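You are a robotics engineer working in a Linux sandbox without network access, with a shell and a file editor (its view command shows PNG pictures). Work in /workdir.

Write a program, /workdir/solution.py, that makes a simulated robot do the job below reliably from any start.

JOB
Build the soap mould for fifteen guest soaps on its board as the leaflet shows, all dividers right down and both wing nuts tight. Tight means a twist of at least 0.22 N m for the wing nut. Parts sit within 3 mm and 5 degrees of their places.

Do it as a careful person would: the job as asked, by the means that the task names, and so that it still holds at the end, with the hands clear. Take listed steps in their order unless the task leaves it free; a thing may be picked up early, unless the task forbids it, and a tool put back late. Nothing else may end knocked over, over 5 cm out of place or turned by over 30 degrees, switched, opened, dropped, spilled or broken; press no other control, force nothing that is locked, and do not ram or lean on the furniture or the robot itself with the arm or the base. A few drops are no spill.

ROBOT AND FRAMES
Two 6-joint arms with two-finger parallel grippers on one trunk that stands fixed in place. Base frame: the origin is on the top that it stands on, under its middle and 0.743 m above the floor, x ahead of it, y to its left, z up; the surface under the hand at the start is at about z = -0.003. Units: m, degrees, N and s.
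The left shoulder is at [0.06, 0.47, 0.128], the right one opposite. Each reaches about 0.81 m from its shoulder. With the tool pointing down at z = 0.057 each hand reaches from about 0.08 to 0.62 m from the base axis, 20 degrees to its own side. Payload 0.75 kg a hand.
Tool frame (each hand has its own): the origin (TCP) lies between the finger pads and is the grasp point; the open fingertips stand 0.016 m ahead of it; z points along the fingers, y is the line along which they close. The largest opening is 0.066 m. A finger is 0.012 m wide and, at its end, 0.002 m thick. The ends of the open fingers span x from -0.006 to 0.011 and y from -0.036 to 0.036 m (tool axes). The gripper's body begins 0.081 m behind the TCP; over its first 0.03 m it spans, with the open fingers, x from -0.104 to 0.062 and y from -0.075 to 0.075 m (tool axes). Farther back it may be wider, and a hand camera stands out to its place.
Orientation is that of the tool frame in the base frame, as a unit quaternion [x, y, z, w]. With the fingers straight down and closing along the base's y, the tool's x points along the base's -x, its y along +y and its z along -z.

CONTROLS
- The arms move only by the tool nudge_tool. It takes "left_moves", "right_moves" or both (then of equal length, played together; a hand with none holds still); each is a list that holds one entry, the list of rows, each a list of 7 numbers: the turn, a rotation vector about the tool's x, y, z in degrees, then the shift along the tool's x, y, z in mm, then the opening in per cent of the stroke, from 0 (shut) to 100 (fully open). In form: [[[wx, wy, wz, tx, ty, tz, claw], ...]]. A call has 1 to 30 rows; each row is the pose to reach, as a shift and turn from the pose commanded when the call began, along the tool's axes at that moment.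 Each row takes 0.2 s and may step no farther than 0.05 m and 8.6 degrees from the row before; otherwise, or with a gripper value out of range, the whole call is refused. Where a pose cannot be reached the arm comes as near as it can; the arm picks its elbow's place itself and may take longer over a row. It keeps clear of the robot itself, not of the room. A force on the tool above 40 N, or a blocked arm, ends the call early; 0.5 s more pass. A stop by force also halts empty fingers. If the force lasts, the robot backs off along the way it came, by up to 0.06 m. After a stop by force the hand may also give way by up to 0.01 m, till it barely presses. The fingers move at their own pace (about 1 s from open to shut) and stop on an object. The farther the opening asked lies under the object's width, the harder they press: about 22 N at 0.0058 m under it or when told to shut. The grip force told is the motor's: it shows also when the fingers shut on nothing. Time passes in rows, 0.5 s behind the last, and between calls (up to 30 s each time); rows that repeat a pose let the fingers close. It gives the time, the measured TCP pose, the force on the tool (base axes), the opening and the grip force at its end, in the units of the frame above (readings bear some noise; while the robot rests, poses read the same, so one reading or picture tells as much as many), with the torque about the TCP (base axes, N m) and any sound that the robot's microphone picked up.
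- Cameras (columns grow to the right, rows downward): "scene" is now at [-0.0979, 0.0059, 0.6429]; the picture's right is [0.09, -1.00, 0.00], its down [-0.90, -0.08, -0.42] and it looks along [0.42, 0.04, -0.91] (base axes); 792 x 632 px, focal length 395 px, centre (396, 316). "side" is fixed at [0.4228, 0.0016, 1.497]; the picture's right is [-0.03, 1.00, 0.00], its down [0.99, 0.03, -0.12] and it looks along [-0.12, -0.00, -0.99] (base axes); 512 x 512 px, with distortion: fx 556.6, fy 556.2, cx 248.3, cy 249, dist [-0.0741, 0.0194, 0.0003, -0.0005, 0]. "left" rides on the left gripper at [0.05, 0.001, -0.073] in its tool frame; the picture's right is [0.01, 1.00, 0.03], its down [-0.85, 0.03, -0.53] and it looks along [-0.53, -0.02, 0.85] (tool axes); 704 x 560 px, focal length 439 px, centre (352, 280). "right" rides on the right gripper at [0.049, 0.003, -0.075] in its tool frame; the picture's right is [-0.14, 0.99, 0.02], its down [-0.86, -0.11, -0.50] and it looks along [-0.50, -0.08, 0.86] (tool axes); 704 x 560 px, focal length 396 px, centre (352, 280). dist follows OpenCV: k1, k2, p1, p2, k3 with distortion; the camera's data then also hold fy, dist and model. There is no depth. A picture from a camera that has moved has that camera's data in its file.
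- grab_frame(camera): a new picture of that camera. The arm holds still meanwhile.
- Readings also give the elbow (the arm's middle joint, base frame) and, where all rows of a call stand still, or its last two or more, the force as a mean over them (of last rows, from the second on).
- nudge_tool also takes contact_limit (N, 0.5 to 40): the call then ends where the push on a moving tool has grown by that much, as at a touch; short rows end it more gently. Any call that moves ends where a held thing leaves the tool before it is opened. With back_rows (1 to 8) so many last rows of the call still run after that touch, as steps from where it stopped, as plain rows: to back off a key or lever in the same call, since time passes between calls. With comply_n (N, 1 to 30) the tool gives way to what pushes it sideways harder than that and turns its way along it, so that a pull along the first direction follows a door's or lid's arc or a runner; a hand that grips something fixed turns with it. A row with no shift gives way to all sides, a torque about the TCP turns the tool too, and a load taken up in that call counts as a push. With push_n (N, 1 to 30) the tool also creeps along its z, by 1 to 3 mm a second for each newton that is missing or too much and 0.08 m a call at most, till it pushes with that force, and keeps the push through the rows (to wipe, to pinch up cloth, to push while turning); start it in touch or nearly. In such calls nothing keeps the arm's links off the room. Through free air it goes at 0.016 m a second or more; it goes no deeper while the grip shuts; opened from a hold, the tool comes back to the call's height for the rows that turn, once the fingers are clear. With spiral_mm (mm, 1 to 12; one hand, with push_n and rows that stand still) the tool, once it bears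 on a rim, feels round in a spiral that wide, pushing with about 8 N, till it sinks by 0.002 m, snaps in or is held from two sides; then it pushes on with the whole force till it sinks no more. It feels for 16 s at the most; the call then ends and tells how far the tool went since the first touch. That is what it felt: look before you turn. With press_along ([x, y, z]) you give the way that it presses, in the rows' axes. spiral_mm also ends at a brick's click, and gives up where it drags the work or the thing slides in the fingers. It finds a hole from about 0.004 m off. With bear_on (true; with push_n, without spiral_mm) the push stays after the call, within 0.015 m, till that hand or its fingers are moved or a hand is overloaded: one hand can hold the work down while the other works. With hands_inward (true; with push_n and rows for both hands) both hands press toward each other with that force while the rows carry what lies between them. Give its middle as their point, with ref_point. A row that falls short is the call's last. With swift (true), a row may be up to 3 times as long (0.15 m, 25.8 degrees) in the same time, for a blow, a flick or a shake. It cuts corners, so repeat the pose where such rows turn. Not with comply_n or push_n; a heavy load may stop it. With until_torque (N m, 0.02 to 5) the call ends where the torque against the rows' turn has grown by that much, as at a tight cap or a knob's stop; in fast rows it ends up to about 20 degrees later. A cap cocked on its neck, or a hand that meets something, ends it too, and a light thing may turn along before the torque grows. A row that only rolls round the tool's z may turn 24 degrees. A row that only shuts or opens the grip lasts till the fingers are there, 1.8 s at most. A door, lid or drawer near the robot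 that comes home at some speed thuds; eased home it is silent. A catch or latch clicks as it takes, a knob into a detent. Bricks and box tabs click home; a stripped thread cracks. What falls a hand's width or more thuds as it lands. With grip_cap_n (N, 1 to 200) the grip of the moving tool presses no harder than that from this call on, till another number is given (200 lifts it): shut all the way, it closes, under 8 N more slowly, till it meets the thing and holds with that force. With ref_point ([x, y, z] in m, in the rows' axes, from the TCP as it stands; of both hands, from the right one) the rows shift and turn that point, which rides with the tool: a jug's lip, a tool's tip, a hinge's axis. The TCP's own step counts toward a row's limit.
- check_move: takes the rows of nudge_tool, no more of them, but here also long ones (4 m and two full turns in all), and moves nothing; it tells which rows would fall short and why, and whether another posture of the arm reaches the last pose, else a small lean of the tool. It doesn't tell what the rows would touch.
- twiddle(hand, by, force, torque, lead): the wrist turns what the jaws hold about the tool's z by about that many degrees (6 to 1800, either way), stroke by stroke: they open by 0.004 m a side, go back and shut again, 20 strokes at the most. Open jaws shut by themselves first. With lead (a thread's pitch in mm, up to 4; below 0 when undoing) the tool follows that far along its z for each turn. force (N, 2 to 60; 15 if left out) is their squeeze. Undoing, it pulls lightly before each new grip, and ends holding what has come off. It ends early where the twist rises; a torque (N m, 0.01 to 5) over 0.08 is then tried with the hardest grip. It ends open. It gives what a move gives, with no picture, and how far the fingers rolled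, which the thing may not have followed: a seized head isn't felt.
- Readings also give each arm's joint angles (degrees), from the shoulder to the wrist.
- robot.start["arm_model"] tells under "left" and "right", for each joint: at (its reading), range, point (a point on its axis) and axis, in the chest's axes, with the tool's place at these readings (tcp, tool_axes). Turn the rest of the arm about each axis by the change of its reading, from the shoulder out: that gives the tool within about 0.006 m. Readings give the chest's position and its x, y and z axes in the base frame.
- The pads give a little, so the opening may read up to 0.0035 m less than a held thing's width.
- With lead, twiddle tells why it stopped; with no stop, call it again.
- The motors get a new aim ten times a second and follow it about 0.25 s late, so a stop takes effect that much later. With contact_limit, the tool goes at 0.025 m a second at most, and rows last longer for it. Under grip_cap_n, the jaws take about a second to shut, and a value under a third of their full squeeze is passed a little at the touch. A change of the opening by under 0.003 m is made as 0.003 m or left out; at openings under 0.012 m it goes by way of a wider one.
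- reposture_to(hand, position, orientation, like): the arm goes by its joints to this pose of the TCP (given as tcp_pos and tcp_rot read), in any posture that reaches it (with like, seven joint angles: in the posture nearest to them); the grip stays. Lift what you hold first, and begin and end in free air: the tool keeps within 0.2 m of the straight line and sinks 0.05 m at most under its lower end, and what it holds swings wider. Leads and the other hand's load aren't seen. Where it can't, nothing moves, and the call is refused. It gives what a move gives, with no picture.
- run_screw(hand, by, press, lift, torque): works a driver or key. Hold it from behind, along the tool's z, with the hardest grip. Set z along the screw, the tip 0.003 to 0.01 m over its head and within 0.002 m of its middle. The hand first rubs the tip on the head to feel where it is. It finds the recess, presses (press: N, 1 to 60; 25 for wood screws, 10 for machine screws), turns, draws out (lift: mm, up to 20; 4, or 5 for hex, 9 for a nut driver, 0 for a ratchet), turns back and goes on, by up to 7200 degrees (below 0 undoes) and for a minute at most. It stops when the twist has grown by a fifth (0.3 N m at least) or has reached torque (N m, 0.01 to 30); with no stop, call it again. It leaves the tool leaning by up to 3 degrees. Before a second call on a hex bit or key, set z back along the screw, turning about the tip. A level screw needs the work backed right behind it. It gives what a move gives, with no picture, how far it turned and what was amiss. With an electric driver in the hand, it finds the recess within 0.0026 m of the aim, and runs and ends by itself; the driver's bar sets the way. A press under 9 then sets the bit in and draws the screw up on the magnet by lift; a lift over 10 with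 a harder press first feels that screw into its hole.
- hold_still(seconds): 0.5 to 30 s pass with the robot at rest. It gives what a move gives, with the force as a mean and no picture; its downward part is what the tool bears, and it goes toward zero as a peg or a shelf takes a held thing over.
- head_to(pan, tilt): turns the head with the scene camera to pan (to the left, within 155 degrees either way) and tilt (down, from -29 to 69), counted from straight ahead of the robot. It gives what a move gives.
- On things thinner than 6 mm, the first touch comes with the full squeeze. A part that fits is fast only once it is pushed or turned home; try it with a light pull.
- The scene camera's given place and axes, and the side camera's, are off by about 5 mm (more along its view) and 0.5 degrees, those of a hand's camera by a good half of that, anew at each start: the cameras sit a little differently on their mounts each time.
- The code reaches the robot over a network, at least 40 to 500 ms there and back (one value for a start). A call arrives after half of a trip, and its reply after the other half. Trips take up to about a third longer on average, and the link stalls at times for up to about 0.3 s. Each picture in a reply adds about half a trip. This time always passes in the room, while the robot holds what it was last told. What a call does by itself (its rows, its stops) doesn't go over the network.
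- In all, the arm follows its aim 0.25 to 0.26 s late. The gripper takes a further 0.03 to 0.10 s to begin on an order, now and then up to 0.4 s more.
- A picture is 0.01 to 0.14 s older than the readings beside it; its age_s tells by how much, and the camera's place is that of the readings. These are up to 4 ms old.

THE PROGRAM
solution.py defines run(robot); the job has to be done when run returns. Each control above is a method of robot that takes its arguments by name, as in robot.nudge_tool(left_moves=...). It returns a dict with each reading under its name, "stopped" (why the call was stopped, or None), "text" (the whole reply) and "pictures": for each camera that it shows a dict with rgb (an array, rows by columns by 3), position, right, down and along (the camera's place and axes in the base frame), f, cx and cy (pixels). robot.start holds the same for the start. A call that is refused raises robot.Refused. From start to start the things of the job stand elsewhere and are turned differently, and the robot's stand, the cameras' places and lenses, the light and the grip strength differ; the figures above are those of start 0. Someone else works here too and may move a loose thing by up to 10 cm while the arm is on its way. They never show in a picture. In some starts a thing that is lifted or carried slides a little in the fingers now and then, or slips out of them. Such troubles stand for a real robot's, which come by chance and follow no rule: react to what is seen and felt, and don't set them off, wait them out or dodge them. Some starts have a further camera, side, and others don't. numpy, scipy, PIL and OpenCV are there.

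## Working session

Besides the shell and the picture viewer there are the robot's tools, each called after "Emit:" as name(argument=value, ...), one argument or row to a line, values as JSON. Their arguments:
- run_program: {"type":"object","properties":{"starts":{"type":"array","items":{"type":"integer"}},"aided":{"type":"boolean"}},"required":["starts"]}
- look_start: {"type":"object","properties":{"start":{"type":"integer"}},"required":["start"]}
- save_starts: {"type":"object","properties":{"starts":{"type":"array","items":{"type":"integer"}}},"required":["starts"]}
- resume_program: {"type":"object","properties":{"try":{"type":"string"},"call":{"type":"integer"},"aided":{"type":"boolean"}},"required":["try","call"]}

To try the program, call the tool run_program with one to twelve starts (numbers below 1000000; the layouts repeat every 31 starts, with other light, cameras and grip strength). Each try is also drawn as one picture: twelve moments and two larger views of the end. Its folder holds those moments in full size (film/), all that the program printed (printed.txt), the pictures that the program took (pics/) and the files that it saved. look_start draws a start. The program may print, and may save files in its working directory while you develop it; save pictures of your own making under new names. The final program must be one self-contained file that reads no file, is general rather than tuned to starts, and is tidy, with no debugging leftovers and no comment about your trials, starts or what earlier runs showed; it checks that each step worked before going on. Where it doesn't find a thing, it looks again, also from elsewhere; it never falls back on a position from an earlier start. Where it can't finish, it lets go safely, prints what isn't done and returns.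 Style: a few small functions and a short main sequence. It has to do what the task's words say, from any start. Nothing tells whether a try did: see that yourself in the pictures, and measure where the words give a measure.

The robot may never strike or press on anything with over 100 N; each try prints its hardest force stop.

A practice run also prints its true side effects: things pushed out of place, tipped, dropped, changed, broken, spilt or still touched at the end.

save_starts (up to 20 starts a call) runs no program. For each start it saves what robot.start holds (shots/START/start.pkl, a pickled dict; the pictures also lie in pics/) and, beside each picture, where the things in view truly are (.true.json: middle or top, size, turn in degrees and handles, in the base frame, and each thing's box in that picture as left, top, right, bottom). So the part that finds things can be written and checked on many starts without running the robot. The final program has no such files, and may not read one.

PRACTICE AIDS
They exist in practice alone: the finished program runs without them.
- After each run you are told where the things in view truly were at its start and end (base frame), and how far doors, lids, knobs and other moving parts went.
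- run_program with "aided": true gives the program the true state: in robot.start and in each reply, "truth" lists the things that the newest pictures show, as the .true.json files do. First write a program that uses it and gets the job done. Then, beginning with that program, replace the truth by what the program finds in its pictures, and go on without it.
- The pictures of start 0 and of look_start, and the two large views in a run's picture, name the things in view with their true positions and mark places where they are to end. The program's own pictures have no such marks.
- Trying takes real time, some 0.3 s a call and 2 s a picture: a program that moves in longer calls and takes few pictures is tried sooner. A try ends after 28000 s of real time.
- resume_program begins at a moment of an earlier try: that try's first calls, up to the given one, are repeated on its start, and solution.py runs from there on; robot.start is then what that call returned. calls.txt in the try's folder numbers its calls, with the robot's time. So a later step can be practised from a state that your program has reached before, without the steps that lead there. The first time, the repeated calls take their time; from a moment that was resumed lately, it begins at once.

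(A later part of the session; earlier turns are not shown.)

```bash
cd /workdir && cat src/f_arm.py src/g_look.py
```

```text
OPEN, EMPTY, MIRROR = 66, 1, np.diag([1., -1, 1, 1])
HOME = np.array([0, -20, 95, 0, 105, 0]) * DEG


def fingers(T, opening):
    return [Body(FINGER, T @ side @ shift(y=opening / 2)) for side in (np.eye(4), MIRROR)]


class Arm:
    """One arm. Its poses and joint angles are true ones: the readings plus what the cameras found amiss."""

    def __init__(self, cell, side):
        self.cell, self.side = cell, side
        self.told_shoulder = self.shoulder = np.array([.06, .47 if side == 'left' else -.47, .128])
        self.usual_offsets = self.offsets = np.zeros(6)
        self.mount = inv(self.told_pose) @ camera_pose(cell.first[side])
        self.sent, self.sure = None, False  # the joint angles last commanded, and whether they are known exactly
        self.lead = np.zeros(6)  # what the command needs beyond the usual
        self.claw, self.load, self.grip = OPEN, None, None

    def read(self, name):
        return self.cell.reading[f'{self.side}_{name}']

    @property
    def told_pose(self):
        return pose(self.read('tcp_pos'), Rotation.from_quat(self.read('tcp_rot')).as_matrix())

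    @property
    def told_joints(self):
        return inverse(self.told_shoulder, self.told_pose)

    @property
    def joints(self):
        return self.told_joints + self.offsets

    @property
    def T(self):
        return forward(self.shoulder, self.joints)

    @property
    def opening(self):
        return self.read('opening') / MM

    @property
    def other(self):
        return next(arm for arm in self.cell.arms if arm is not self)

    def solve(self, T):
        return inverse(self.shoulder, T)

    def bodies(self, joints=None, opening=None):
        """Two fingers, the hand and the forearm."""
        joints = self.joints if joints is None else joints
        T = forward(self.shoulder, joints)
        forearm = forward(self.shoulder, joints * [1, 1, 1, 0, 0, 0]) @ pose((0, 0, -FOREARM - HAND_LENGTH))
        return fingers(T, self.opening if opening is None else opening) + [Body(HAND, T), Body(LINK, forearm)]

    def room(self, joints):
        """How far the arm and its load would be from everything else."""
        moving = self.bodies(joints)
        if self.load:
            moving.append(Body(self.load.shape, forward(self.shoulder, joints) @ self.grip))
        return self.cell.room(moving, self.other.bodies(), self.load)

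    def rows(self, commands, claw):
        """The argument that takes the tool through these commanded joint angles."""
        steps = inv(forward(self.told_shoulder, self.sent)) @ forward(self.told_shoulder, np.array(commands))
        moves = np.c_[rotvec(steps) / DEG, steps[:, :3, 3] / MM, np.full(len(steps), min(claw / OPEN, 1) * 100)]
        return {f'{self.side}_moves': [moves.tolist()]}

    def allowed(self, joints):
        """Whether the robot lets the hand come this near to its own body."""
        corners = apply(forward(self.shoulder, joints), np.vstack([[0, 0, 0], *HAND.corners]))[:, :2]
        if min(norm(corners, axis=1).min(), norm(corners - self.shoulder[:2], axis=1).min()) > .17:
            return True
        above = np.r_[joints[0], HOME[1:5], joints[5]]
        path = [*np.linspace(self.sent, above, 8)[1:], *np.linspace(above, self.command(joints), 5)[1:]]
        return 'fall short' not in self.cell.robot.check_move(**self.rows(path, 52))['text']

    def send(self, commands, claw=None):
        """Plays commanded joint angles, putting in rows where a step is too long."""
        self.claw, rows = self.claw if claw is None else claw, []
        for before, after in zip([self.sent, *commands], commands):
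            poses = forward(self.told_shoulder, np.linspace(before, after, 5))
            step = 4 * max(max(norm(g[:3]) / .04, norm(g[3:]) / (7.5 * DEG)) for g in map(gap, poses, poses[1:]))
            rows += list(np.linspace(before, after, int(step) + 2)[1:])
        for first in range(0, len(rows), 30):
            self.cell.call('nudge_tool', **self.rows(rows[first:first + 30], self.claw))
            self.sent = rows[first:first + 30][-1]
            self.cell.check_hands()

    def command(self, joints, ways=0):
        """The command that brings joints here that move these ways; it is ahead by what gravity and friction take."""
        heights = forward(0, joints + 1e-4 * np.eye(7, 6))[:, 2] @ [0, 0, -.12, 1]
        lever = (heights[6] - heights[:6]) / 1e-4 * (1 + (1200 * self.load.shape.size.prod() if self.load else 0))
        gravity = [0, .16, -.16, 0, 0, 0] - lever * [0, 3.1, .7, 5.4, 3.1, 0]
        friction = [.15, .19, .42, .17, .2, .18] + abs(lever) * [0, 1.8, .1, 0, 0, 0]
        return joints - self.offsets + self.lead + (gravity + ways * friction) * DEG

    def drive(self, path, claw=None):
        """Goes through these joint angles."""
        commands = [self.sent]
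        for start, end in zip([self.joints, *path], path):
            ways = np.sign((end - start).round(5))
            first = self.command(start, ways)
            commands += [first] * int(abs(first - commands[-1]).max() > .5 * DEG) + [self.command(end, ways)]
        self.send(commands[1:] + commands[-1:] * 2, claw)

    def dither(self, goal, chosen=1):
        """Shakes the chosen joints less and less about their goal, so that friction lets them rest there."""
        self.send([self.command(goal + share * chosen * .2 * DEG, np.clip(share, -1, 1) * chosen)
                   for share in (3, -3, 2.2, -1.5, 1, -.7, .4, -.2, 0, 0)])
        self.lead = self.lead + .4 * np.clip(goal - self.joints, -.5 * DEG, .5 * DEG)

    def line(self, goal, step=.02, **options):
        """Takes the tool straight to a pose."""
        start = self.T
        count = int(norm(gap(start, goal) * [1, 1, 1, .15, .15, .15]) / step) + 1
        self.drive([self.solve(blend(start, goal, (k + 1) / count)) for k in range(count)], **options)

    def creep(self, goal):
        """Takes the tool to a pose, the last of the way in small steps, and no farther than to a firm touch."""
        start = self.T
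        way = max(norm(gap(start, goal)[:3]) / MM, 6)
        self.line(blend(start, goal, 1 - 6 / way), .004)
        free = self.read('force')[2]
        for left in (4, 2, 0):
            self.line(blend(start, goal, 1 - left / way))
            if self.read('force')[2] > min(free + 10, 20):
                self.drive([self.joints])
                break

    def route(self, goal):
        """Joint angles on a free way to the goal: direct, in an arch, or by way of the rest posture."""
        start, routes, best = self.joints, [], (0, None)
        for first, last in ((0, 0), (8, 8), (0, 20), (20, 0), (20, 20), (35, 35)):
            routes.append([start, start - [0, first * DEG, 0, 0, 0, 0], goal - [0, last * DEG, 0, 0, 0, 0], goal])
        routes += [[*r[:2], np.r_[start[0], HOME[1:5], start[5]], np.r_[goal[0], HOME[1:5], goal[5]], *r[2:]] for r in routes]
        for stations in routes:
            if wrist_radius(np.array(stations)).min() < .06:
                continue
            path = np.vstack([np.linspace(a, b, int(np.ceil(norm((b - a) * [1, 1, 1, .5, .5, .4]) / (3.5 * DEG))) + 1)[1:]
                              for a, b in zip(stations, stations[1:])])
            widening = 2 * MM * np.arange(-1, len(path) - 1)
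            wanted = np.minimum(self.room(start) + widening, self.room(goal) + widening[::-1]).clip(max=20 * MM)
            least = (wanted - 4 * MM).clip(max=4 * MM)
            freedom = np.min((list(map(self.room, path)) - least) / (wanted - least), initial=1)
            best = max(best, (freedom, path), key=lambda pair: pair[0])
            if freedom >= 1:
                break
        if best[1] is None:
            raise Trouble(f'the {self.side} arm has no free way')
        return best[1]

    def travel(self, goal, claw=None):
        path, self.lead = self.route(goal), np.zeros(6)
        self.drive(path if len(path) else [goal], claw)

    def park(self):
        """Goes to the rest posture; if the command is in doubt, it is set anew there."""
        self.offsets = self.usual_offsets
        if self.sent is not None and abs(self.joints - HOME).max() > 8 * DEG:
            self.travel(HOME)
        if not self.sure:
            T, signs = forward(self.told_shoulder, HOME), [-1, 1, 1, -1, 1, -1] if self.side == 'left' else 1
            self.cell.call('reposture_to', hand=self.side, position=T[:3, 3].tolist(),
                           orientation=Rotation.from_matrix(T[:3, :3]).as_quat().tolist(),
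                           like=np.insert(HOME * signs / DEG, 2, 0).tolist())
            self.sent, self.sure = HOME, True

    def set_claw(self, claw):
        self.send([self.sent] * 4, claw)

    def view(self):
        return View(self.cell.picture(self.side), self.T @ self.mount)

    def seen_at(self, view):
        """Takes over the pose that a fit has found for this hand's camera."""
        self.offsets = self.solve(view.T @ inv(self.mount)) - self.told_joints


class Cell:
    """The robot, and what it knows of the things on the table."""

    def __init__(self, robot):
        self.robot, self.reading, self.first = robot, robot.start, robot.start['pictures']
        self.arms = [Arm(self, side) for side in ('left', 'right')]
        self.table, self.board = 0, None
        self.mould, self.loose, self.fixtures = [], [], []
        self.letdowns = []  # parts that were not there on a close look
        self.setbacks, self.chance = 0, np.random.default_rng(0)

    def call(self, control, **arguments):
        try:
            self.reading = getattr(self.robot, control)(**arguments)
        except self.robot.Refused as refusal:
            raise Trouble(f'a move was refused: {refusal}')
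        for arm in self.arms:
            if arm.load and arm.opening > EMPTY:
                arm.load.T = arm.T @ arm.grip

    def check_hands(self):
        """Makes sure that the last move ran to its end and that nothing has slipped out of the fingers."""
        emptied = [arm for arm in self.arms if arm.load and arm.opening <= EMPTY]
        for arm in emptied:
            arm.load = None
        if self.reading['stopped'] or 'out of reach' in self.reading['text']:
            for arm in self.arms:
                arm.sent, arm.sure = arm.command(arm.joints), False
            raise Trouble(self.reading['stopped'] or 'a pose was out of reach')
        if emptied:
            raise Trouble('the part has slipped out of the fingers')

    def whim(self, count):
        """Chance costs, so that what has failed is tried again in another way."""
        return self.chance.random(count) * min(self.setbacks, 4) / 2

    def nearest(self, point):
        return min(self.arms, key=lambda arm: norm(arm.shoulder - point))

    def picture(self, camera):
        return self.robot.grab_frame(camera=camera)['pictures'][camera]

    def overview(self, pan=0):
        self.call('head_to', pan=pan, tilt=64)
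        picture = self.picture('scene')
        return View(picture, camera_pose(picture))

    def things(self, *apart):
        return [body for body in self.mould + self.loose + self.fixtures if body not in apart]

    def hands(self):
        return [body for arm in self.arms for body in arm.bodies()]

    def room(self, bodies, extra=(), apart=None):
        """How far these bodies are from the table and the things, apart from one."""
        return min(min(body.points[:, 2].min() for body in bodies) - self.table,
                   clearance(bodies, [*self.things(apart), *extra]))


# ---------------------------------------------------------------- looking

WORK_AREA, BACK_OF_TABLE = (np.array([.25, 0, 0]), .68), (np.array([.7, -.45, 0]), .3)  # middle and radius
STOCK = {LONG_WALL: 2, BAR: 2, END_WALL: 2, LONG_DIVIDER: 2, SHORT_DIVIDER: 4, JAR: 2, NUT: 2}


def viewpoints(arm, target, distances, elevations, rolls=(0, 180), aims=(17,)):
    """Postures that show the target aim degrees off the tool's axis, each with its azimuth, elevation and distance."""
    choices = np.array(list(product(range(0, 360, 15), elevations, distances, rolls, aims)), float)
    azimuth, elevation, _, roll, aim = choices.T * DEG
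    sight = about(2, azimuth) @ about(1, np.pi / 2 + elevation) @ about(2, roll)
    T = np.tile(np.eye(4), (len(choices), 1, 1))
    T[:, :3, :3] = sight @ about(1, aim)
    T[:, :3, 3] = target - sight[..., 2] * choices[:, 2:3] - T[:, :3, :3] @ arm.mount[:3, 3]
    joints = arm.solve(T)
    reached = np.isfinite(strain(joints)) & (norm((T[:, :3, 3] - arm.shoulder)[:, :2], axis=1) > .18)
    return joints[reached], choices[reached, :3].T


def find_fixtures(cell, view):
    """Finds the board, which gives the table's height, then the leaflet and the rack with its dividers."""
    poses, _ = Clues(view, []).guesses(BOARD, shift(z=BOARD_HEIGHT), WORK_AREA[0], .4)
    if not len(poses):
        return False
    board = Body(BOARD, poses[0] @ turn(z=0 if poses[0, 1, 0] > 0 else 180))
    if fit([view], [board], [Group([board], board.T, spread(5, 5, 8, 0, 0, 2))], (), (6, 3, 2))[0][0] < .6:
        return False
    cell.board, cell.mould, cell.table = board, [board], board.T[2, 3] - BOARD_HEIGHT * MM
    upright = [pose((0, 0, cell.table))]
    cell.fixtures = [Body(MAST, upright[0])] + [Body(shape, pose([*arm.shoulder[:2], cell.table]))
                                                for shape in (FOOT_PLATE, PEDESTAL) for arm in cell.arms]
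    leaflet, share = Clues(view, cell.things()).find(LEAFLET, upright, board.middle + [.35, 0, 0], .25)
    cell.fixtures += [leaflet] * bool(share > .3)
    rack, share = Clues(view, cell.things()).find(FULL_RACK, upright, *WORK_AREA, tries=12)
    if share < .45:
        return False
    cell.fixtures.append(Body(RACK, rack.T))
    cell.loose = [Body(shape, rack.T @ shift(0, y, RACK_FLOOR)) for shape, y in RACK_SLOTS]
    return True


def rests(cell, shape, fallen=False):
    """The ways in which a part stands on the table, or lies there once it has fallen."""
    rolls = (0, 90, 117) if shape is NUT else (0, 90, 180, 270) if fallen else (0,)
    if shape.size[1] < 5 * MM:
        rolls = (0, 90) * fallen
    return [pose((0, 0, cell.table - apply(turn(x=roll), shape.points)[:, 2].min()), turn(x=roll)) for roll in rolls]


def missing(cell, shape):
    return sum(body.shape is shape for body in cell.things()) < STOCK[shape]


def take_stock(cell, view, shape, ways, near, radius):
    """Adds the parts of a shape that this view shows resting in one of these ways, unless they are known or have proved false."""
    ghosts = [a for a in cell.letdowns if sum(norm(a.middle - b.middle) < .02 for b in cell.letdowns) > 1]
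    while ways and missing(cell, shape):
        body, share = Clues(view, cell.things() + cell.hands() + ghosts).find(shape, ways, near, radius)
        if len(ways) > 1 and cell.setbacks or share < .75: note('find', share, body and body.middle / MM, body and body.T[:3, 2])
        if share < .75:
            break
        cell.loose.append(body)


def survey(cell):
    """Finds everything on the table with the head's camera."""
    for pan in (0, -15, 15, -30, 30):
        view = cell.overview(pan)
        if find_fixtures(cell, view):
            break
    else:
        raise Trouble('the board or the rack is not to be seen')
    for shape in STOCK:
        take_stock(cell, view, shape, rests(cell, shape), *(BACK_OF_TABLE if shape is JAR else WORK_AREA))


def search(cell, shape):
    """Looks for parts that have gone astray: with the head, then with the hands, beginning where one was last missed."""
    ways = rests(cell, shape, fallen=True)
    for pan in (0, 40, -40):
        if missing(cell, shape):
            for arm in cell.arms:
                arm.park()
            take_stock(cell, cell.overview(pan), shape, ways, *WORK_AREA)
    spots = np.array(list(product((.14, .27, .4), np.linspace(-.6, .6, 9), [cell.table])))
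    for spot in spots[np.argsort(norm(spots - ([cell.board] + cell.letdowns)[-1].middle, axis=1))]:
        arm = cell.nearest(spot)
        postures, _ = viewpoints(arm, spot, (.3, .34), (70, 85))
        if missing(cell, shape) and len(postures):
            arm.other.park()
            take_stock(cell, go_and_see(arm, postures, strain(postures)), shape, ways, spot, .15)


def fit_mount(arm, views):
    """Finds how the camera sits on the hand from the outline of the fingers, which all its pictures share."""
    light = tones(np.max([view.rgb for view in views], axis=0))[..., 0]
    view, pair = copy(views[0]), fingers(np.eye(4), arm.opening)
    view.T = arm.mount
    dark = light < np.median(light[outline(view, pair)]) + .7
    group = Group([view], arm.mount, spread(2, 2, 3, .15, .15, .15))
    view.rgb = cv2.GaussianBlur(np.float32(np.where(dark[..., None], [30] * 3, [150] * 3)), (0, 0), 1)
    fit([view], pair, [group], (), (30, 16, 8))
    view.rgb = np.mean([view.rgb for view in views], axis=0)
    fit([view], pair, [group], (), (4, 2))
    arm.mount = view.T


def fit_offsets(arm, views, readings):
    """Finds the errors of the joints' readings and of the shoulder's place that explain where the camera was."""
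    def misses(errors):
        cameras = forward(arm.told_shoulder + errors[6:], np.array(readings) + errors[:6]) @ arm.mount
        gaps = [gap(T, view.T) / spread(1, 1, 1.5, .15, .15, .15) for T, view in zip(cameras, views)]
        return np.r_[np.ravel(gaps), errors[:6] / (3 * DEG), errors[6:] / (10 * MM)]
    errors = least_squares(misses, np.zeros(9), loss='soft_l1', f_scale=2).x
    arm.usual_offsets = arm.offsets = errors[:6]
    arm.shoulder = arm.told_shoulder + errors[6:]


def calibrate(arm):
    """Looks at the board from postures far apart to learn where the hand truly is."""
    board, views, readings = arm.cell.board, [], []
    arm.other.park()
    postures, _ = viewpoints(arm, board.T[:3, 3], (.26, .32, .38), (40, 55, 70, 85), (0, 90, 180, 270))
    tips = forward(arm.shoulder, postures)[:, :3, 3]
    postures = postures[(strain(postures) < .15) & (tips[:, 2] > .16) & (tips[:, 0] < board.T[0, 3] + .08) & (tips[:, 0] > .16)]
    novelty = 1 / (1 + norm(postures - np.median(postures, axis=0), axis=1)) + 99
    for _ in range(14):
        joints = postures[novelty.argmax()]
        novelty = np.minimum(novelty, norm((postures - joints) * [1, 1, 1, .5, 1, .3], axis=1))
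        if arm.room(joints) < AMPLE:
            continue
        arm.travel(joints)
        view = arm.view()
        for T in Clues(view, []).guesses(BOARD, board.T, board.T[:3, 3], .09)[0][:1]:
            view.T = board.T @ turn(z=0 if T[1, 0] > 0 else 180) @ inv(T) @ view.T
        share, count = fit([view], [board], [Group([view], board.T, spread(10, 10, 20, 4, 4, 3))], arm.bodies()[:2], (28, 18, 10, 5, 2))
        if share[0] > .7 and count[0] > 150:
            views.append(view)
            readings.append(arm.told_joints)
            fit_offsets(arm, views, readings)
        if len(views) == 7:
            break
    if len(views) < 3:
        raise Trouble(f'the {arm.side} camera does not make out the board')
    fit_mount(arm, views)
    fit_offsets(arm, views, readings)


def levelled(cell, T):
    """A nut's pose without its lean: a lying one may rest on a wing, but the fingers have to close level."""
    rest = max(rests(cell, NUT), key=lambda rest: rest[2, :3] @ T[2, :3])
    R, pads = T[:3, :3] @ rest[:3, :3].T, shift(z=12)
    return pose((T @ pads)[:3, 3], about(2, np.arctan2(R[1, 0] - R[0, 1], R[0, 0] + R[1, 1])) @ rest[:3, :3]) @ inv(pads)


def best_fit(arm, view, part, poses):
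    """Fits a loose part to a close view, starting from each of these poses. Tells whether it is there."""
    reach, outcomes = max(4, round(3 * MM / view.pixel(part.middle))), [(0, None)]
    for trial in (Body(part.shape, T) for T in poses):
        groups = [Group([trial], pose(trial.middle), spread(3, 3, 2, .3, .3, 4 if part.shape is NUT else 1.5))]
        groups += [Group([trial], trial.T, spread(0, 0, 0, .5, 0, 4))] * (part.shape is NUT)
        share, count = fit([view], [trial], groups, arm.cell.things(part) + arm.bodies()[:2], (reach, 4, 2))
        outcomes.append((share[0] * (count[0] > 15) - 2 * norm(trial.middle - part.middle), trial.T))
    share, T = max(outcomes, key=lambda outcome: outcome[0])
    if share < .75: note('best_fit', share)
    best_fit.dbg = share, T
    if share > .6:
        part.T = levelled(arm.cell, T) if part.shape is NUT else T
    return share > .6


def nearby(part, flip):
    """Poses round about a part's own, with the part turned end for end by flip degrees."""
    level = pose(part.middle, about(2, np.arctan2(part.T[1, 0], part.T[0, 0])))
    shifts = np.array([shift(x, y) for x in np.arange(-32, 33, 2) for y in np.arange(-12, 13, 1.5)])
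    turns = np.array([turn(z=k * 1.5 * MM / part.shape.radius / DEG) for k in range(-3, 4)])
    return (level @ shifts[:, None] @ turns @ inv(level) @ part.T @ turn(z=flip)).reshape(-1, 4, 4)


def relocate(arm, view, part):
    """Finds a loose part again close to where it was, and which way round it is. Tells whether it is there."""
    clues = Clues(view, arm.bodies()[:2])
    if part.shape is NUT:
        ways = rests(arm.cell, NUT)
        guesses = [clues.guesses(NUT, rest, part.middle, .025)[0] for rest in (*ways, ways[1] @ turn(z=16), ways[1] @ turn(z=-16))]
        return best_fit(arm, view, part, [poses[k] for poses in guesses for k in unlike(NUT, poses, 4)])
    poses = [clues.rank(part.shape, nearby(part, flip), 1.5 * MM / view.pixel(part.middle))[0][0] for flip in (0, 180)]
    return best_fit(arm, view, part, [T @ turn(z=flip) for T in poses for flip in (0, 180)])


def go_and_see(arm, postures, costs):
    """Takes a picture from the cheapest of these postures that is free."""
    for k in np.argsort(costs + arm.cell.whim(len(costs)))[:150]:
        if arm.room(postures[k]) > 20 * MM:
            arm.travel(postures[k], None if arm.load else OPEN)
            return arm.view()
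    raise Trouble(f'the {arm.side} hand has no place to look from')


def inspect(cell, part):
    """Looks at a loose part from close by and from its side. Tells whether it is there."""
    arm, distance = cell.nearest(part.middle), .17 + part.shape.size[0] / 4
    arm.other.park()
    arm.offsets = arm.usual_offsets
    postures, (azimuth, elevation, distance) = viewpoints(arm, part.middle, (distance, distance + .04), (55, 70, 85))
    tips = forward(arm.shoulder, postures)[:, :3, 3]
    lengthwise = abs(np.cos(azimuth * DEG) * part.T[0, 0] + np.sin(azimuth * DEG) * part.T[1, 0])
    costs = (strain(postures) + lengthwise * (part.shape is not NUT) + elevation / 60 + 10 * distance
             + 9 * (tips[:, 0] > max(.42, part.middle[0])))
    return relocate(arm, go_and_see(arm, postures, costs), part)


def pick_out(cell, place):
    """A loose part for this place, found afresh from close by."""
    goal = (cell.board.T @ place.poses[0])[:3, 3]
    for _ in range(4):
        search(cell, place.shape)
        parts = [body for body in cell.loose if body.shape is place.shape]
        if not parts:
            break
        part = min(parts, key=lambda body: norm(body.middle - goal) + .15 * (body.tries - body.T[2, 2]))
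        if inspect(cell, part):
            return part
        note('LETDOWN', part.middle / MM)
        cell.loose.remove(part)
        cell.letdowns.append(part)
        cell.setbacks += 1
    cell.letdowns.clear()
    raise Trouble(f'no {place.name} is to be found')
```

```bash
cd /workdir && cat src/j_nuts.py src/c_parts.py src/e_kin.py; cat dev/eng.py dev/sub.py dev/tb.sh dev/foot.py; cat dev/p1.py dev/res.py
```

```text
# ---------------------------------------------------------------- the wing nuts

THREAD = 6  # mm that a nut has to be screwed down
TIGHT = .3  # N m, safely over what is asked


def pinches(tilts):
    """The ways to hold a nut by the tips of its wings, with the tool so many degrees off its axis."""
    for tilt, flip in product(tilts, (90, 270)):
        pads = shift(z=14) @ turn(x=180 + tilt) @ turn(z=flip)
        yield pads @ (shift(-2.5, 0, -10) if tilt else shift(z=-6.5)), (30, 38), abs(tilt) / 60


def grabs():
    """The ways to get hold of a lying nut anyhow, just to move it: along its axis, by its wings or askew."""
    for heading, lean, flip in product(range(0, 360, 15), (15, 40), (0, 180)):
        pads = shift(z=12) @ turn(x=-90) @ turn(z=heading) @ turn(y=180 + lean) @ turn(z=flip)
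        cost = 2 * abs(np.sin(2 * heading * DEG)) + (lean - 20) / 20 * (1 + 2 * abs(np.sin(heading * DEG))) + 1
        yield pads @ shift(z=6) @ inv(TIP), (7, 38), cost


def free_spots(cell, part, rest):
    """Poses, turned every way, in which the part would rest on the table well clear of everything and of the shoulders."""
    spots = [shift(x, y) for x in range(120, 401, 40) for y in range(-400, 401, 40) if np.hypot(x - 60, abs(y) - 470) > 280]
    poses = [spot @ turn(z=yaw) @ rest for spot in spots for yaw in range(0, 360, 30)]
    return np.reshape([T for T in poses if clearance([Body(part.shape, T)], cell.things(part)) > 25 * MM], (-1, 4, 4))


def best_move(cell, part, grasps, spots, takers, lean=0):
    """The easiest step that takes a part to one of these spots, to be let go there at a lean; None if there is none.

    One of the takers, each an arm with its grasps and a further cost, has to get at the part there.
    """
    least, move, leaning = np.inf, None, spots @ turn(x=lean)
    far = 4 * norm(spots[:, :3, 3] - part.middle, axis=1)
    onward = np.min([effort(taker, spots[:, None] @ ways.poses).min(1) + cost for taker, ways, cost in takers], axis=0)
    for arm in cell.arms:
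        grazing = 1 + (part.T @ grasps.poses @ arm.mount)[:, 2, 2]
        picks = access(arm, part, grasps, part.T) + grasps.costs + 4 * grazing ** 2
        rough = (effort(arm, leaning[:, None] @ grasps.poses[picks < np.inf]) + picks[picks < np.inf]).min(1, initial=np.inf) + onward + far
        for k in np.argsort(rough):
            if rough[k] + .3 < least:
                totals = picks + access(arm, part, grasps, leaning[k]) + far[k]
                totals += min(access(taker, part, ways, spots[k]).min() + cost for taker, ways, cost in takers)
                if totals.min() < least:
                    least, move = totals.min(), Step(arm, grasps.poses[totals.argmin()], grasps.widths[totals.argmin()], leaning[k])
    best_move.dbg = least
    return move


def plan_nut(cell, nut, place):
    """The nut's next step: on to its stud if it stands ready, else to stand ready, else to lie handier.

    A lying nut is taken steeply and set down leaning, so that it drops on to its base.
    """
    goals, from_above, sideways = cell.board.T @ place.poses, Grasps(pinches([0])), Grasps(pinches([-75]))
    arm = cell.nearest(goals[0, :3, 3])
    picks = access(arm, nut, from_above, nut.T)
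    if picks.min() < 3:
        grasp = from_above.poses[picks.argmin()]
        return [Step(arm, grasp, from_above.widths[0], goals[abs(arm.solve(goals @ grasp)[:, 5]).argmin()])]
    standing, lying = (free_spots(cell, nut, rest) for rest in rests(cell, NUT)[:2])
    takers = [(arm, from_above, 0), (arm.other, from_above, .5)]
    move = (best_move(cell, nut, Grasps(pinches(range(-45, 46, 15))), standing, takers[:1]) if nut.T[2, 2] > .9 else
            best_move(cell, nut, sideways, standing, takers, 20)
            or best_move(cell, nut, sideways, standing, takers, 30)
            or best_move(cell, nut, Grasps(grabs()), lying, [(taker, sideways, 0) for taker in cell.arms]))
    if not move:
        raise Trouble('no hand can get at the wing nut')
    return [move]


def put_down(arm, T):
    """Sets the held part on the table, or drops it from as low as the fingers allow."""
    part, tool = arm.load, T @ inv(arm.grip)
    lowest = min(body.points[:, 2].min() for body in [Body(part.shape, T), *fingers(tool, arm.opening + 16)])
    tool = pose((0, 0, arm.cell.table - MM - lowest)) @ tool
    arm.travel(arm.solve(shift(z=30) @ tool))
    arm.creep(tool)
    let_go(arm, 16)


def lay_aside(arm):
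    """Sets the held part on a free spot of the table, whichever way up the grip allows."""
    cell, part = arm.cell, arm.load
    grasps = Grasps([(inv(arm.grip), (0, arm.opening), 0)])
    spots = np.vstack([free_spots(cell, part, rest) for rest in rests(cell, part.shape, fallen=True)])
    costs = effort(arm, spots @ grasps.poses[0]) - spots[:, 2, 2]
    for k in np.argsort(costs)[:np.isfinite(costs).sum()]:
        if access(arm, part, grasps, spots[k])[0] < 9:
            return put_down(arm, spots[k])
    raise Trouble('there is no room to set the part down')


def over_stud(arm, T, height, roll):
    """Joint angles that point the fingers down along a stud, their tips so many millimetres above the bar."""
    joints = np.r_[arm.solve(T @ shift(z=height - THREAD) @ turn(y=180) @ pose((0, 0, -TIP[2, 3])))[:5], roll * DEG]
    return arm.solve(forward(arm.shoulder, joints) @ shift(x=-2))


def twist(arm):
    """The torque against the hand's clockwise roll."""
    return -arm.told_pose[:3, 2] @ arm.read('moment')


def find_hand(arm, T):
    """Corrects where the empty hand is from what its camera shows of the mould around T."""
    view, mould = arm.view(), arm.cell.mould
    for body, place in zip(mould[1:], PLACES):
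        body.T = arm.cell.board.T @ place.poses[0]
    groups = [Group([view], T, spread(2, 2, 3, .3, .3, .3))]
    groups += [Group([body], body.T, spread(.4, .4, .1, .2, .05, 2 if body.shape is BAR else .1)) for body in mould[1:]]
    fit([view], [body for body in mould if body.shape is not NUT], groups, arm.cell.hands(), (16, 8, 4, 2))
    arm.seen_at(view)


def stroke(arm, T, height, roll, idle):
    """Grips the nut by its hub and turns it by half a turn, pressing lightly. Tells whether it has become tight.

    The wrist's own friction shows in the torque; idle gathers readings of it.
    """
    arm.drive([over_stud(arm, T, height + lift, angle) for lift, angle in ((5, arm.joints[5] / DEG), (5, roll - 8), (0, roll))])
    felt, turned, lacking = [twist(arm)], 0, 0
    idle.append(felt[0])
    arm.set_claw(0)
    if not 5 < arm.opening < 38:
        raise Trouble('the fingers did not close on the wing nut')
    while turned < 180 and np.mean(felt[-2:]) < TIGHT + np.median(idle):
        turned = min(180, turned + np.clip(100 * lacking, 7, 30))
        arm.send([arm.command(over_stud(arm, T, height - .7, roll + turned), np.array([0, 1, 0, 0, 0, 1]))])
        felt.append(twist(arm))
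        lacking = TIGHT + np.median(idle) - felt[-1]
    if len(idle) in (1, 37) or max(felt) > .2: note('stroke', len(idle) // 4 + 1, np.median(idle), arm.opening, (inv(T) @ arm.T)[:3, 3] / MM + [0, 0, THREAD - 17.2], felt if max(felt) > .2 else '')
    tight = np.mean(felt[-2:]) >= TIGHT + np.median(idle)
    idle.extend(felt[1:4])
    arm.send([arm.command(arm.joints)])
    arm.set_claw(50)
    return tight


def tighten(cell, place):
    """Screws a nut down its stud, stroke by stroke, until the wrist feels that it is tight."""
    T = cell.board.T @ place.poses[0]
    arm, idle = cell.nearest(T[:3, 3]), []
    roll = np.clip(arm.solve(T @ turn(y=180))[5] / DEG % 180 - 180, -155, -15)
    arm.other.park()
    arm.travel(over_stud(arm, T, 50, roll + 90), OPEN)
    for height in (30, 12):
        arm.line(forward(arm.shoulder, over_stud(arm, T, height, roll + 90)), .005)
        find_hand(arm, T)
    for count in range(24):
        if stroke(arm, T, max(7, 10 - count / 2), roll, idle):
            return arm.line(arm.T @ BACK, .012)
    raise Trouble('the wing nut does not get tight')


CROSSINGS, LANES, STUDS, STUD_TOP, BOARD_HEIGHT = (-64.5, -21.5, 21.5, 64.5), (-19.5, 19.5), (-127, 127), 73, 17
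BOARD = Shape([(PLANK, box(-154.3, 154.3, -87.3, 87.3, -16.2, -.5)), (MAT, box(-106, 106, -57, 57, -.02, 0))]
              + [(STEEL, rod(x, y, 3, 0, 21)) for x in (-70, 70) for y in (-67, 67)]
              + [(STEEL, rod(x, 0, 3, 0, STUD_TOP)) for x in STUDS]
              + [(UNSEEN, box(s * 154, s * 178, -13, 13, -17, -2)) for s in (-1, 1)])
LONG_WALL = Shape([(WOOD, box(-142, 142, -9, 4, 0, 45))]
                  + [(WOOD, box(a, b, 4, 9, 0, 45)) for a, b in lands(142, (-112, 112), 13)]
                  + [(HOLE, rod(x, -1, 3.5, 45, 45.02, 14)) for x in (-70, 70)])
END_WALL = Shape([(WOOD, box(-61.5, 61.5, -6, 6, 0, 45))] + [(HOLE, box(x - 2, x + 2, 2, 6.02, -.02, 45.02)) for x in LANES])
LONG_DIVIDER = Shape([(PLATE, box(-109.5, 109.5, -1.5, 1.5, 0, 25.5))]
                     + [(PLATE, box(a, b, -1.5, 1.5, 25.5, 52)) for a, b in lands(109.5, CROSSINGS, 4)])
SHORT_DIVIDER = Shape([(PLATE, box(-56.5, 56.5, -1.5, 1.5, 26.5, 52))]
                      + [(PLATE, box(a, b, -1.5, 1.5, 0, 26.5)) for a, b in lands(56.5, LANES, 4)])
BAR = Shape([(DARK_WOOD, box(-86, 86, -12, 12, 9, 21)), (HOLE, rod(0, 0, 3.8, 21, 21.02, 14))]
            + [(DARK_WOOD, box(s * 77, s * 86, -12, 12, 0, 9)) for s in (-1, 1)])
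WING = [(6, 1), (14, 6.6), (18, 13), (17.3, 19), (14.2, 20.7), (9.5, 19.4), (6, 10.5)]
NUT = Shape([(STEEL, rod(0, 0, 6.5, 0, 10.3, 14)), (BLACK, rod(0, 0, 3.1, -.02, 10.32, 12))]
            + [(STEEL, slab(np.multiply(WING, (s, 1)), 1.2)) for s in (-1, 1)])
WALLS, DIVIDERS = (LONG_WALL, END_WALL), (LONG_DIVIDER, SHORT_DIVIDER)
RACK_BLOCK, RACK_FLOOR = (PLANK, box(-50, 50, -109, 109, 0, 18)), 4
RACK_SLOTS = list(zip([LONG_DIVIDER] * 2 + [SHORT_DIVIDER] * 4, range(90, -91, -36)))
RACK = Shape([RACK_BLOCK])
FULL_RACK = Shape([(STEEL, RACK_BLOCK[1])] + [(PLATE, box(-.5, .5, -.5, .5, 0, 1) * shape.size / MM + [0, y, RACK_FLOOR])
                                              for shape, y in RACK_SLOTS])
LEAFLET = Shape([(PLATE, np.r_[box(-210, 210, 0, 1, 1, 1), box(-210, 210, 191, 192, 264, 264)][::2])])
JAR = Shape([(STEEL, rod(0, 0, 37, 0, 82, 12)), (WOOD, rod(0, 0, 28, 92, 113, 12))])
FOOT_PLATE = Shape([(UNSEEN, box(-200, 108, -112, 112, 0, 7))])
PEDESTAL = Shape([(UNSEEN, rod(0, 0, 75, 0, 85)), (UNSEEN, rod(0, 0, 58, 85, 150))])
MAST = Shape([(UNSEEN, rod(0, 0, 55, 0, 40)), (UNSEEN, np.r_[rod(0, 0, 35, 0, 0), rod(-60, 0, 35, 400, 400)][::2])])
FINGER = Shape([(BLACK, np.r_[box(-1.2, 8.9, 0, 1.6, 17.2, 17.2), box(-19.6, 19, 5, 24.3, -34, -34)][::2]),
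                (UNSEEN, np.r_[box(-19.6, 19, 4, 20, -33, -33)[::2], box(-28, 28, 0, 23, -58, -80)])])
HAND = Shape([(UNSEEN, box(-24, 22, -75, 75, -106, -80)), (UNSEEN, box(22, 62, -13, 13, -100, -80)),
              (UNSEEN, box(-106, 20, -24, 24, -150, -97)), (UNSEEN, rod(0, 0, 44, -228, -135, 8))])
LINK = Shape([(UNSEEN, rod(0, 0, 38, 0, 300, 6))])


# ---------------------------------------------------------------- the arms

UPPER_ARM, FOREARM, HAND_LENGTH, ELBOW_SET = np.hypot(.3, .06), .3, .1998, np.arctan(.2)
LOWEST, HIGHEST = np.array([-165, -95, 26, -130, 10, -171]) * DEG, np.array([165, 66, 172, 130, 123, 171]) * DEG


def about(axis, angles):
    cross, angles = np.cross(np.eye(3), np.eye(3)[axis]), np.asarray(angles)[..., None, None]
    return np.eye(3) + np.sin(angles) * cross + (1 - np.cos(angles)) * (cross @ cross)


def forward(shoulder, joints):
    """The tool's pose at these joint angles."""
    swing, lift, elbow, twist, bend, roll = np.moveaxis(joints, -1, 0)
    plane = about(2, swing)
    forearm = plane @ about(1, lift + elbow)
    T = np.zeros(swing.shape + (4, 4)) + np.eye(4)
    T[..., :3, :3] = forearm @ about(2, twist) @ about(1, bend) @ about(2, roll)
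    T[..., :3, 3] = (shoulder + UPPER_ARM * (plane @ about(1, lift + ELBOW_SET))[..., 2]
                     + FOREARM * forearm[..., 2] + HAND_LENGTH * T[..., :3, 2])
    return T


def inverse(shoulder, T):
    """The joint angles for a pose; out of reach, the elbow comes out straight."""
    x, y, z = np.moveaxis(T[..., :3, 3] - HAND_LENGTH * T[..., :3, 2] - shoulder, -1, 0)
    fold = np.arccos(np.clip((x * x + y * y + z * z - UPPER_ARM ** 2 - FOREARM ** 2) / (2 * UPPER_ARM * FOREARM), -1, 1))
    swing, elbow = np.arctan2(y, x), fold + ELBOW_SET
    lift = (np.arctan2(np.hypot(x, y), z) - ELBOW_SET
            - np.arctan2(FOREARM * np.sin(fold), UPPER_ARM + FOREARM * np.cos(fold)))
    W = np.swapaxes(about(2, swing) @ about(1, lift + elbow), -1, -2) @ T[..., :3, :3]
    return np.stack([swing, lift, elbow, np.arctan2(W[..., 1, 2], W[..., 0, 2]),
                     np.arccos(np.clip(W[..., 2, 2], -1, 1)), np.arctan2(W[..., 2, 1], -W[..., 2, 0])], -1)


def wrist_radius(joints):
    lift, elbow = joints[..., 1], joints[..., 2]
    return UPPER_ARM * np.sin(lift + ELBOW_SET) + FOREARM * np.sin(lift + elbow)


def strain(joints):
    """How awkward a posture is; infinite beyond the joints' ranges or with the wrist above the shoulder."""
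    margin = np.minimum(joints - LOWEST, HIGHEST - joints) / (np.array([30, 10, 25, 70, 25, 20]) * DEG)
    margin = np.concatenate([margin, (wrist_radius(joints)[..., None] - .1) / .08], axis=-1)
    return np.where(margin.min(-1) > 0, (np.maximum(0, 1 - margin) ** 2).sum(-1), np.inf)


import sys,glob,pickle,json,time,os
sys.path.insert(0,'/workdir/tmp')
from mont import mont
if os.path.exists('/workdir/tmp/m.png'): os.remove('/workdir/tmp/m.png')
for f in sorted(glob.glob('/workdir/src/*.py')): exec(compile(open(f).read(),f,'exec'))
np.set_printoptions(precision=2,suppress=True,linewidth=200)
def load(run):
    log=pickle.load(open(run+'/log.pkl','rb'))
    files=[f for f in sorted(glob.glob(run+'/pics/*.png'),key=lambda f:int(f.split('/')[-1].split('_')[0])) if '/000_' not in f]
    V=[];last=log[0]['r'];i=0
    for n,e in enumerate(log[1:]):
        if 'clock' in e['r']: last=e['r']
        for c,p in e['r']['pictures'].items():
            v=dict(p);v['cam']=c;v['file']=files[i];i+=1;assert c in v['file']
            v['last']=last;v['n']=n+1
            v['rgb']=cv2.imread(v['file'])[...,::-1];v['truth']=e['r'].get('truth');V.append(v)
    return log,V
def draw(view,bodies,others=(),crop=None,s=2,gam=1):
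    e=Edges(view,bodies,others);e.search(3);_,b=e.match(np.zeros(len(e.points)),1.5)
    x0,y0,x1,y1=crop or (0,0,*view.rgb.shape[1::-1])
    im=cv2.resize((255*(view.rgb[y0:y1,x0:x1,::-1]/255)**gam).astype(np.uint8),None,fx=s,fy=s,interpolation=cv2.INTER_CUBIC)
    for p,k in zip(e.pixels,b):
        cv2.circle(im,tuple(np.round((((p-[x0,y0]+.5)*s-.5)*8)).astype(int).tolist()),8 if s>1.5 else 5,(0,255,0) if k>.2 else (0,0,255),-1,cv2.LINE_AA,3)
    return im
def sh(g): return np.r_[g[:3]/MM,g[3:]/DEG].round(2)
from scipy.spatial import cKDTree
def refine(make,par,items,reaches=(6,4,3,2,2),sig=1.,hide=None):
    """items: list of (view, [poses of the body], groups maker, others)"""
    names=list(par);p=np.array([par[k] for k in names],float);p0=p.copy()
    for reach in reaches:
        S=make(**dict(zip(names,p)));dS=[(make(**dict(zip(names,p+1e-4*e))).points-S.points)/1e-4 for e in np.eye(len(p))]
        tree=cKDTree(S.points);rows=[]
        groups=[]
        for it in items: groups+=[g for g in it[3] if g not in groups]
        sets=[];Js=[]
        for view,mine,rest,_,others in items:
            for b in mine: b.shape=S
            e=Edges(view,mine+rest,others);e.search(reach)
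            Jp=np.zeros((len(e.points),len(p)))
            for k,b in enumerate(mine):
                m=e.owner==k;idx=tree.query(apply(inv(b.T),e.points[m]))[1]
                for j,d in enumerate(dS): Jp[m,j]=((view.project(e.points[m]+1e-3*d[idx]@b.T[:3,:3].T)[0]-e.pixels[m])*e.across[m]).sum(1)/1e-3*sig
            sets.append(e);Js.append(np.c_[Jp,e.slopes(mine+rest,groups)])
        J=np.vstack(Js);worth=np.concatenate([e.worth for e in sets]);step=np.zeros(J.shape[1])
        tot=np.r_[(p-p0)/sig,np.concatenate([getattr(g,'tot',np.zeros(6)) for g in groups])]
        for width in np.geomspace(reach,.7,10):
            found,belief=np.hstack([e.match(s@step,width) for e,s in zip(sets,Js)])
            W=J.T*(belief*worth/max(.5,width/2)**2);H=W@J+np.eye(len(step));step=np.linalg.solve(H,W@found-tot)
        p+=step[:len(p)]*sig
        for g,s in zip(groups,step[len(p):].reshape(-1,6)): g.move(s);g.tot=getattr(g,'tot',0)+s
    sd=np.sqrt(np.diag(inv(H)))*sig
    print(' '.join('%s=%.2f(%.2f)'%t for t in zip(names,p,sd)),'res',np.median(abs(found-J@step)[belief>.2]).round(2),'share',(belief>.2).mean().round(2))
    return dict(zip(names,p))
def tcp(r,s): return pose(r[s+'_tcp_pos'],Rotation.from_quat(r[s+'_tcp_rot']).as_matrix())
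SH={'left':np.array([.06,.47,.128]),'right':np.array([.06,-.47,.128])}
def jr(r,s): return np.radians(r[s+'_joint angles'])[[0,1,3,4,5,6]]*([1]*6 if s=='right' else [-1,1,1,-1,1,-1])
def wire(view,bodies,gam=.6,col=(0,255,0)):
    im=(255*(view.rgb[...,::-1]/255)**gam).astype(np.uint8).copy()
    for b in bodies:
        p,f=view.project(apply(b.T,b.shape.points))
        for q in p[(f>.02)&view.shows(p)]: im[int(q[1]+.5),int(q[0]+.5)]=col
    return im
SP={'long wall':LONG_WALL,'end wall':END_WALL,'long divider':LONG_DIVIDER,'short divider':SHORT_DIVIDER,'clamp bar':BAR,'wing nut':NUT}
def scenes(start=False):
    for d in sorted(glob.glob('/workdir/runs/008*'))+['/workdir/runs/007_start0']:
        log=pickle.load(open(d+'/log.pkl','rb'));p=dict(log[4]['r']['pictures']['scene']);p['rgb']=cv2.imread(sorted(glob.glob(d+'/pics/*scene.png'))[-1])[...,::-1]
        yield d.split('start')[1],View(p,camera_pose(p)),log[4]['r']['truth'],log[6]['state']['mould'][0][1] if 'state' in log[6] else log[-1]['end']['mould'][0][1],[]
    if start:
        B=pickle.load(open('/workdir/tmp/boards2.pkl','rb'))
        for i in (1,5,6,7,10,11,14,15,17,18,19,20,22,23,24,25,27,29):
            r=pickle.load(open(f'/workdir/shots/{i}/start.pkl','rb'));p=r['pictures']['scene']
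            yield 's%d'%i,View(p,camera_pose(p)),json.load(open(f'/workdir/shots/{i}/pics/000_scene.true.json'))['things'],B[i],[]
SHAPES={k:v for k,v in list(globals().items()) if isinstance(v,Shape)}
def name_of(b): return next(k for k,v in SHAPES.items() if v is b.shape)
class Fake:
    def __init__(s,r): s.start=r
def getlog(d): return pickle.load(open(d+'/log.pkl','rb'))
def restore(log,n,key='state'):
    c=Cell(Fake(log[0]['r']));st=log[n][key]
    c.reading=next(e['r'] for e in log[n::-1] if 'left_tcp_pos' in e['r'])
    c.table=st['table']
    for k in('mould','loose','fixtures'): setattr(c,k,[Body(SHAPES[a],T) for a,T in st[k]])
    c.board=c.mould[0] if c.mould else None
    for a,d in zip(c.arms,st['arms']):
        vars(a).update(d);a.load=None if d['load'] is None else c.loose[d['load']]
    return c
def getpic(d,log,n):
    files=[f for f in sorted(glob.glob(d+'/pics/*.png'),key=lambda f:int(f.split('/')[-1].split('_')[0])) if '/000_' not in f]
    i=len(files)-sum(len(e['r']['pictures']) for e in log[n:]);(c,p),=log[n]['r']['pictures'].items();assert c in files[i]
    return dict(p,rgb=cv2.imread(files[i])[...,::-1],cam=c)
def note(*a): pass
def sub(f,a,b,n=1):
    f='/workdir/src/'+f+'.py' if '/' not in f else f
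    s=open(f).read();assert s.count(a)>=1,(f,a);open(f,'w').write(s.replace(a,b) if n==0 else s.replace(a,b,n))
def fun(f,name,new):
    """replace top-level def/class"""
    import re
    f='/workdir/src/'+f+'.py';s=open(f).read()
    m=re.search(r'^(def|class) %s\b.*?(?=^\S|\Z)'%name,s,re.S|re.M);assert m,name
    open(f,'w').write(s[:m.start()]+(new.strip('\n')+'\n\n\n' if new else '')+s[m.end():])
def meth(f,name,new):
    import re
    f='/workdir/src/'+f+'.py';s=open(f).read()
    m=re.search(r'^    def %s\b.*?\n\n(?=    \S|\n|\S|\Z)'%name,s,re.S|re.M);assert m,name
    open(f,'w').write(s[:m.start()]+(new.strip('\n')+'\n\n' if new else '')+s[m.end():])
#!/bin/bash
# tb.sh 036 : troubles per start
for d in /workdir/runs/$1*; do echo -n "== ${d#*start} "; grep -E "TROUBLE|LETDOWN|ROOM|Error" $d/notes.txt | grep -v "no longer in the hand" | sed 's/TROUBLE //; s/stopped in row [0-9]* //' | cut -c1-62 | awk '{k=$4$5$6$7; if (k==p) next; p=k; print}' | tr '\n' ';'; echo; done

# ---- dev
import pickle, time, traceback
np.set_printoptions(precision=2, suppress=True, linewidth=220)
NOTES = open('notes.txt', 'w', buffering=1)
def fmt(x):
    if isinstance(x, (list, tuple, np.ndarray)): return '[' + ' '.join(map(fmt, x)) + ']'
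    if isinstance(x, (float, np.floating)): return ('%.2f' % x if abs(x) < 1 else '%.1f' % x).replace('0.', '.', int(abs(x) < 1))
    return str(x)
def note(*a): print('%d:' % LOG.n, *map(fmt, a), file=NOTES)
def sh(g): return np.r_[g[:3] / MM, g[3:] / DEG].round(2)
class Log:
    def __init__(s, robot):
        s.r = robot; s.start = robot.start; s.Refused = robot.Refused; s.log = []; s.n = 0; s.truth = robot.start.get('truth')
        s.add('start', {}, robot.start)
    def add(s, name, kw, r):
        d = dict(r); d['pictures'] = {k: {a: b for a, b in v.items() if a != 'rgb'} for k, v in r['pictures'].items()}
        s.log.append(dict(name=name, kw=kw, r=d))
    def __getattr__(s, name):
        def f(**kw):
            for e in s.log[::-1]:
                if e['name'] != 'grab_frame': break
                e['after'] = state()
            r = getattr(s.r, name)(**kw); s.add(name, kw, r); s.n += 1
            if name == 'grab_frame': s.truth = r.get('truth'); s.log[-1]['state'] = state()
            if r.get('stopped'): note('STOPPED', r['stopped'])
            return r
        return f
SHAPES = {k: v for k, v in list(globals().items()) if isinstance(v, Shape)}
def name_of(b): return next(k for k, v in SHAPES.items() if v is b.shape)
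def state():
    c = CELL
    d = dict(table=c.table, **{k: [(name_of(b), b.T.copy()) for b in getattr(c, k)] for k in ('mould', 'loose', 'fixtures')})
    d['arms'] = [{k: (c.loose.index(v) if v in c.loose else None) if k == 'load' else copy(v) for k, v in vars(a).items() if k != 'cell'} for a in c.arms]
    return d
_init = Cell.__init__
def init(self, robot):
    global CELL
    CELL = self; _init(self, robot)
Cell.__init__ = init
_drive = Arm.drive
def drive(self, path, *a, **k):
    b = self.told_joints
    _drive(self, path, *a, **k)
    LOG.log[-1]['drive'] = dict(side=self.side, before=b, path=np.array(path) - self.offsets, sent=self.sent, after=self.told_joints, k=k)
Arm.drive = drive
_run = globals().get('run')
def run(robot):
    global LOG
    LOG = Log(robot); t = time.time()
    try: globals().get('main', _run)(LOG)
    except Exception: note(traceback.format_exc()[-500:]); print(traceback.format_exc().splitlines()[-1])
    finally:
        LOG.log[-1]['end'] = state(); note('wall', round(time.time() - t), 'cpu', round(time.process_time()), 'clock', CELL.reading['clock'])
        pickle.dump(LOG.log, open('log.pkl', 'wb'))
def resume(robot):
    import base64, zlib
    first, last, st, n = pickle.loads(zlib.decompress(base64.b64decode(STATE)))
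    robot.start = first; robot.n = n; robot.log = [dict(name='start', r=first)] + [dict(name='none', r=dict(last, pictures={}))] * n
    c = Cell(robot); c.first = {k: dict(v, rgb=np.zeros((560, 704, 3), np.uint8)) for k, v in c.first.items()}; c.reading = last; c.table = st['table']
    for k in ('mould', 'loose', 'fixtures'): setattr(c, k, [Body(SHAPES[a], T) for a, T in st[k]])
    c.board = c.mould[0]
    for a, d in zip(c.arms, st['arms']):
        vars(a).update(d); a.load = None if d['load'] is None else c.loose[d['load']]
    return c
from eng import *
from multiprocessing import Pool
Arm.allowed=lambda s,j: norm(forward(0,j)[:2,3])>.12 and norm(forward(s.shoulder,j)[:2,3])>.15
BO=pickle.load(open('/workdir/tmp/boards2.pkl','rb'))
def world(i):
    r=pickle.load(open(f'/workdir/shots/{i}/start.pkl','rb'));c=Cell(Fake(r))
    B=BO[i];B=B@turn(z=0 if B[1,0]>0 else 180)
    seen={}
    for f in glob.glob(f'/workdir/shots/{i}/pics/*.true.json'):
        for t in json.load(open(f))['things']: seen[(t['name'],tuple(np.round(t['centre'],3)))]=t
    c.table=min(t['centre'][2] for t in seen.values() if t['name']=='long wall')-.0225
    c.board=Body(BOARD,pose([*B[:2,3],c.table+.017],about(2,np.arctan2(B[1,0],B[0,0]))));c.mould=[c.board]
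    c.fixtures=[Body(MAST,pose((0,0,c.table)))]+[Body(PEDESTAL,pose([*a.shoulder[:2],c.table])) for a in c.arms]
    for t in seen.values():
        if t['name'] in SP:
            s=SP[t['name']];c.loose.append(Body(s,pose(t['centre'])@turn(z=t['yaw']+(90 if s is BAR else 180))@turn(x=90 if s is NUT and t.get('tilt',90)>45 else 0)@pose(-s.middle)))
        if t['name']=='leaflet': c.fixtures.append(Body(LEAFLET,pose(t['centre'])@turn(z=t['yaw'])@pose(-LEAFLET.middle)))
        if 'jar' in t['name']: c.fixtures.append(Body(Shape([(UNSEEN,rod(0,0,38,-56,57))]),pose(t['centre'])))
    D=[b for b in c.loose if b.shape in (LONG_DIVIDER,SHORT_DIVIDER)]
    c.fixtures.append(Body(RACK,pose([*np.mean([b.middle for b in D],0)[:2],c.table],D[0].T)))
    return c
def gs(T):
    t=T@TIP;return '%d/%d%s'%(round(t[0,3]/MM),round(np.arcsin(t[0,2])/DEG),'' if abs(t[1,1])>.5 and t[2,2]<0 else 'E')
def job(i):
    c=world(i);L=[];t0=time.time()
    for j,p in enumerate(PLACES[:12]):
        g=c.board.T@p.poses[0]
        part=min([b for b in c.loose if b.shape is p.shape],key=lambda b:norm(b.middle-g[:3,3]))
        try:
            if j not in eval(os.environ.get("K","range(12)")): raise KeyError
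            st=plan(c,part,p);L.append('>'.join(a.side[0].upper()+gs(T) for a,T,w,_ in st)+('(%.0f)'%plan.cost)*int(plan.cost>2.5))
        except KeyError: pass
        except Trouble: L.append('NONE')
        c.loose.remove(part);part.T=g;c.mould.append(part)
    return '%d: '%i+' '.join(L)+' t%d'%(time.time()-t0)
if __name__=='__main__':
    for l in Pool(2).imap(job,[int(a) for a in sys.argv[1:]] or range(31)): print(l,flush=True)
"""res.py run_start n : writes dev/state.py for resuming after call n (a grab_frame)"""
import sys,glob,pickle,base64,zlib
a=sys.argv[1];n=int(sys.argv[2])
d=glob.glob('/workdir/runs/%03d_start%s'%(int(a.split('_')[0]),a.split('_')[1]))[0];log=pickle.load(open(d+'/log.pkl','rb'))
last=next(e['r'] for e in log[n::-1] if 'left_tcp_pos' in e['r'])
st=log[n].get('after' if len(sys.argv)>3 else 'state')
open('/workdir/dev/state.py','w').write('STATE = %r\n'%base64.b64encode(zlib.compress(pickle.dumps((log[0]['r'],last,st,n)))))
```

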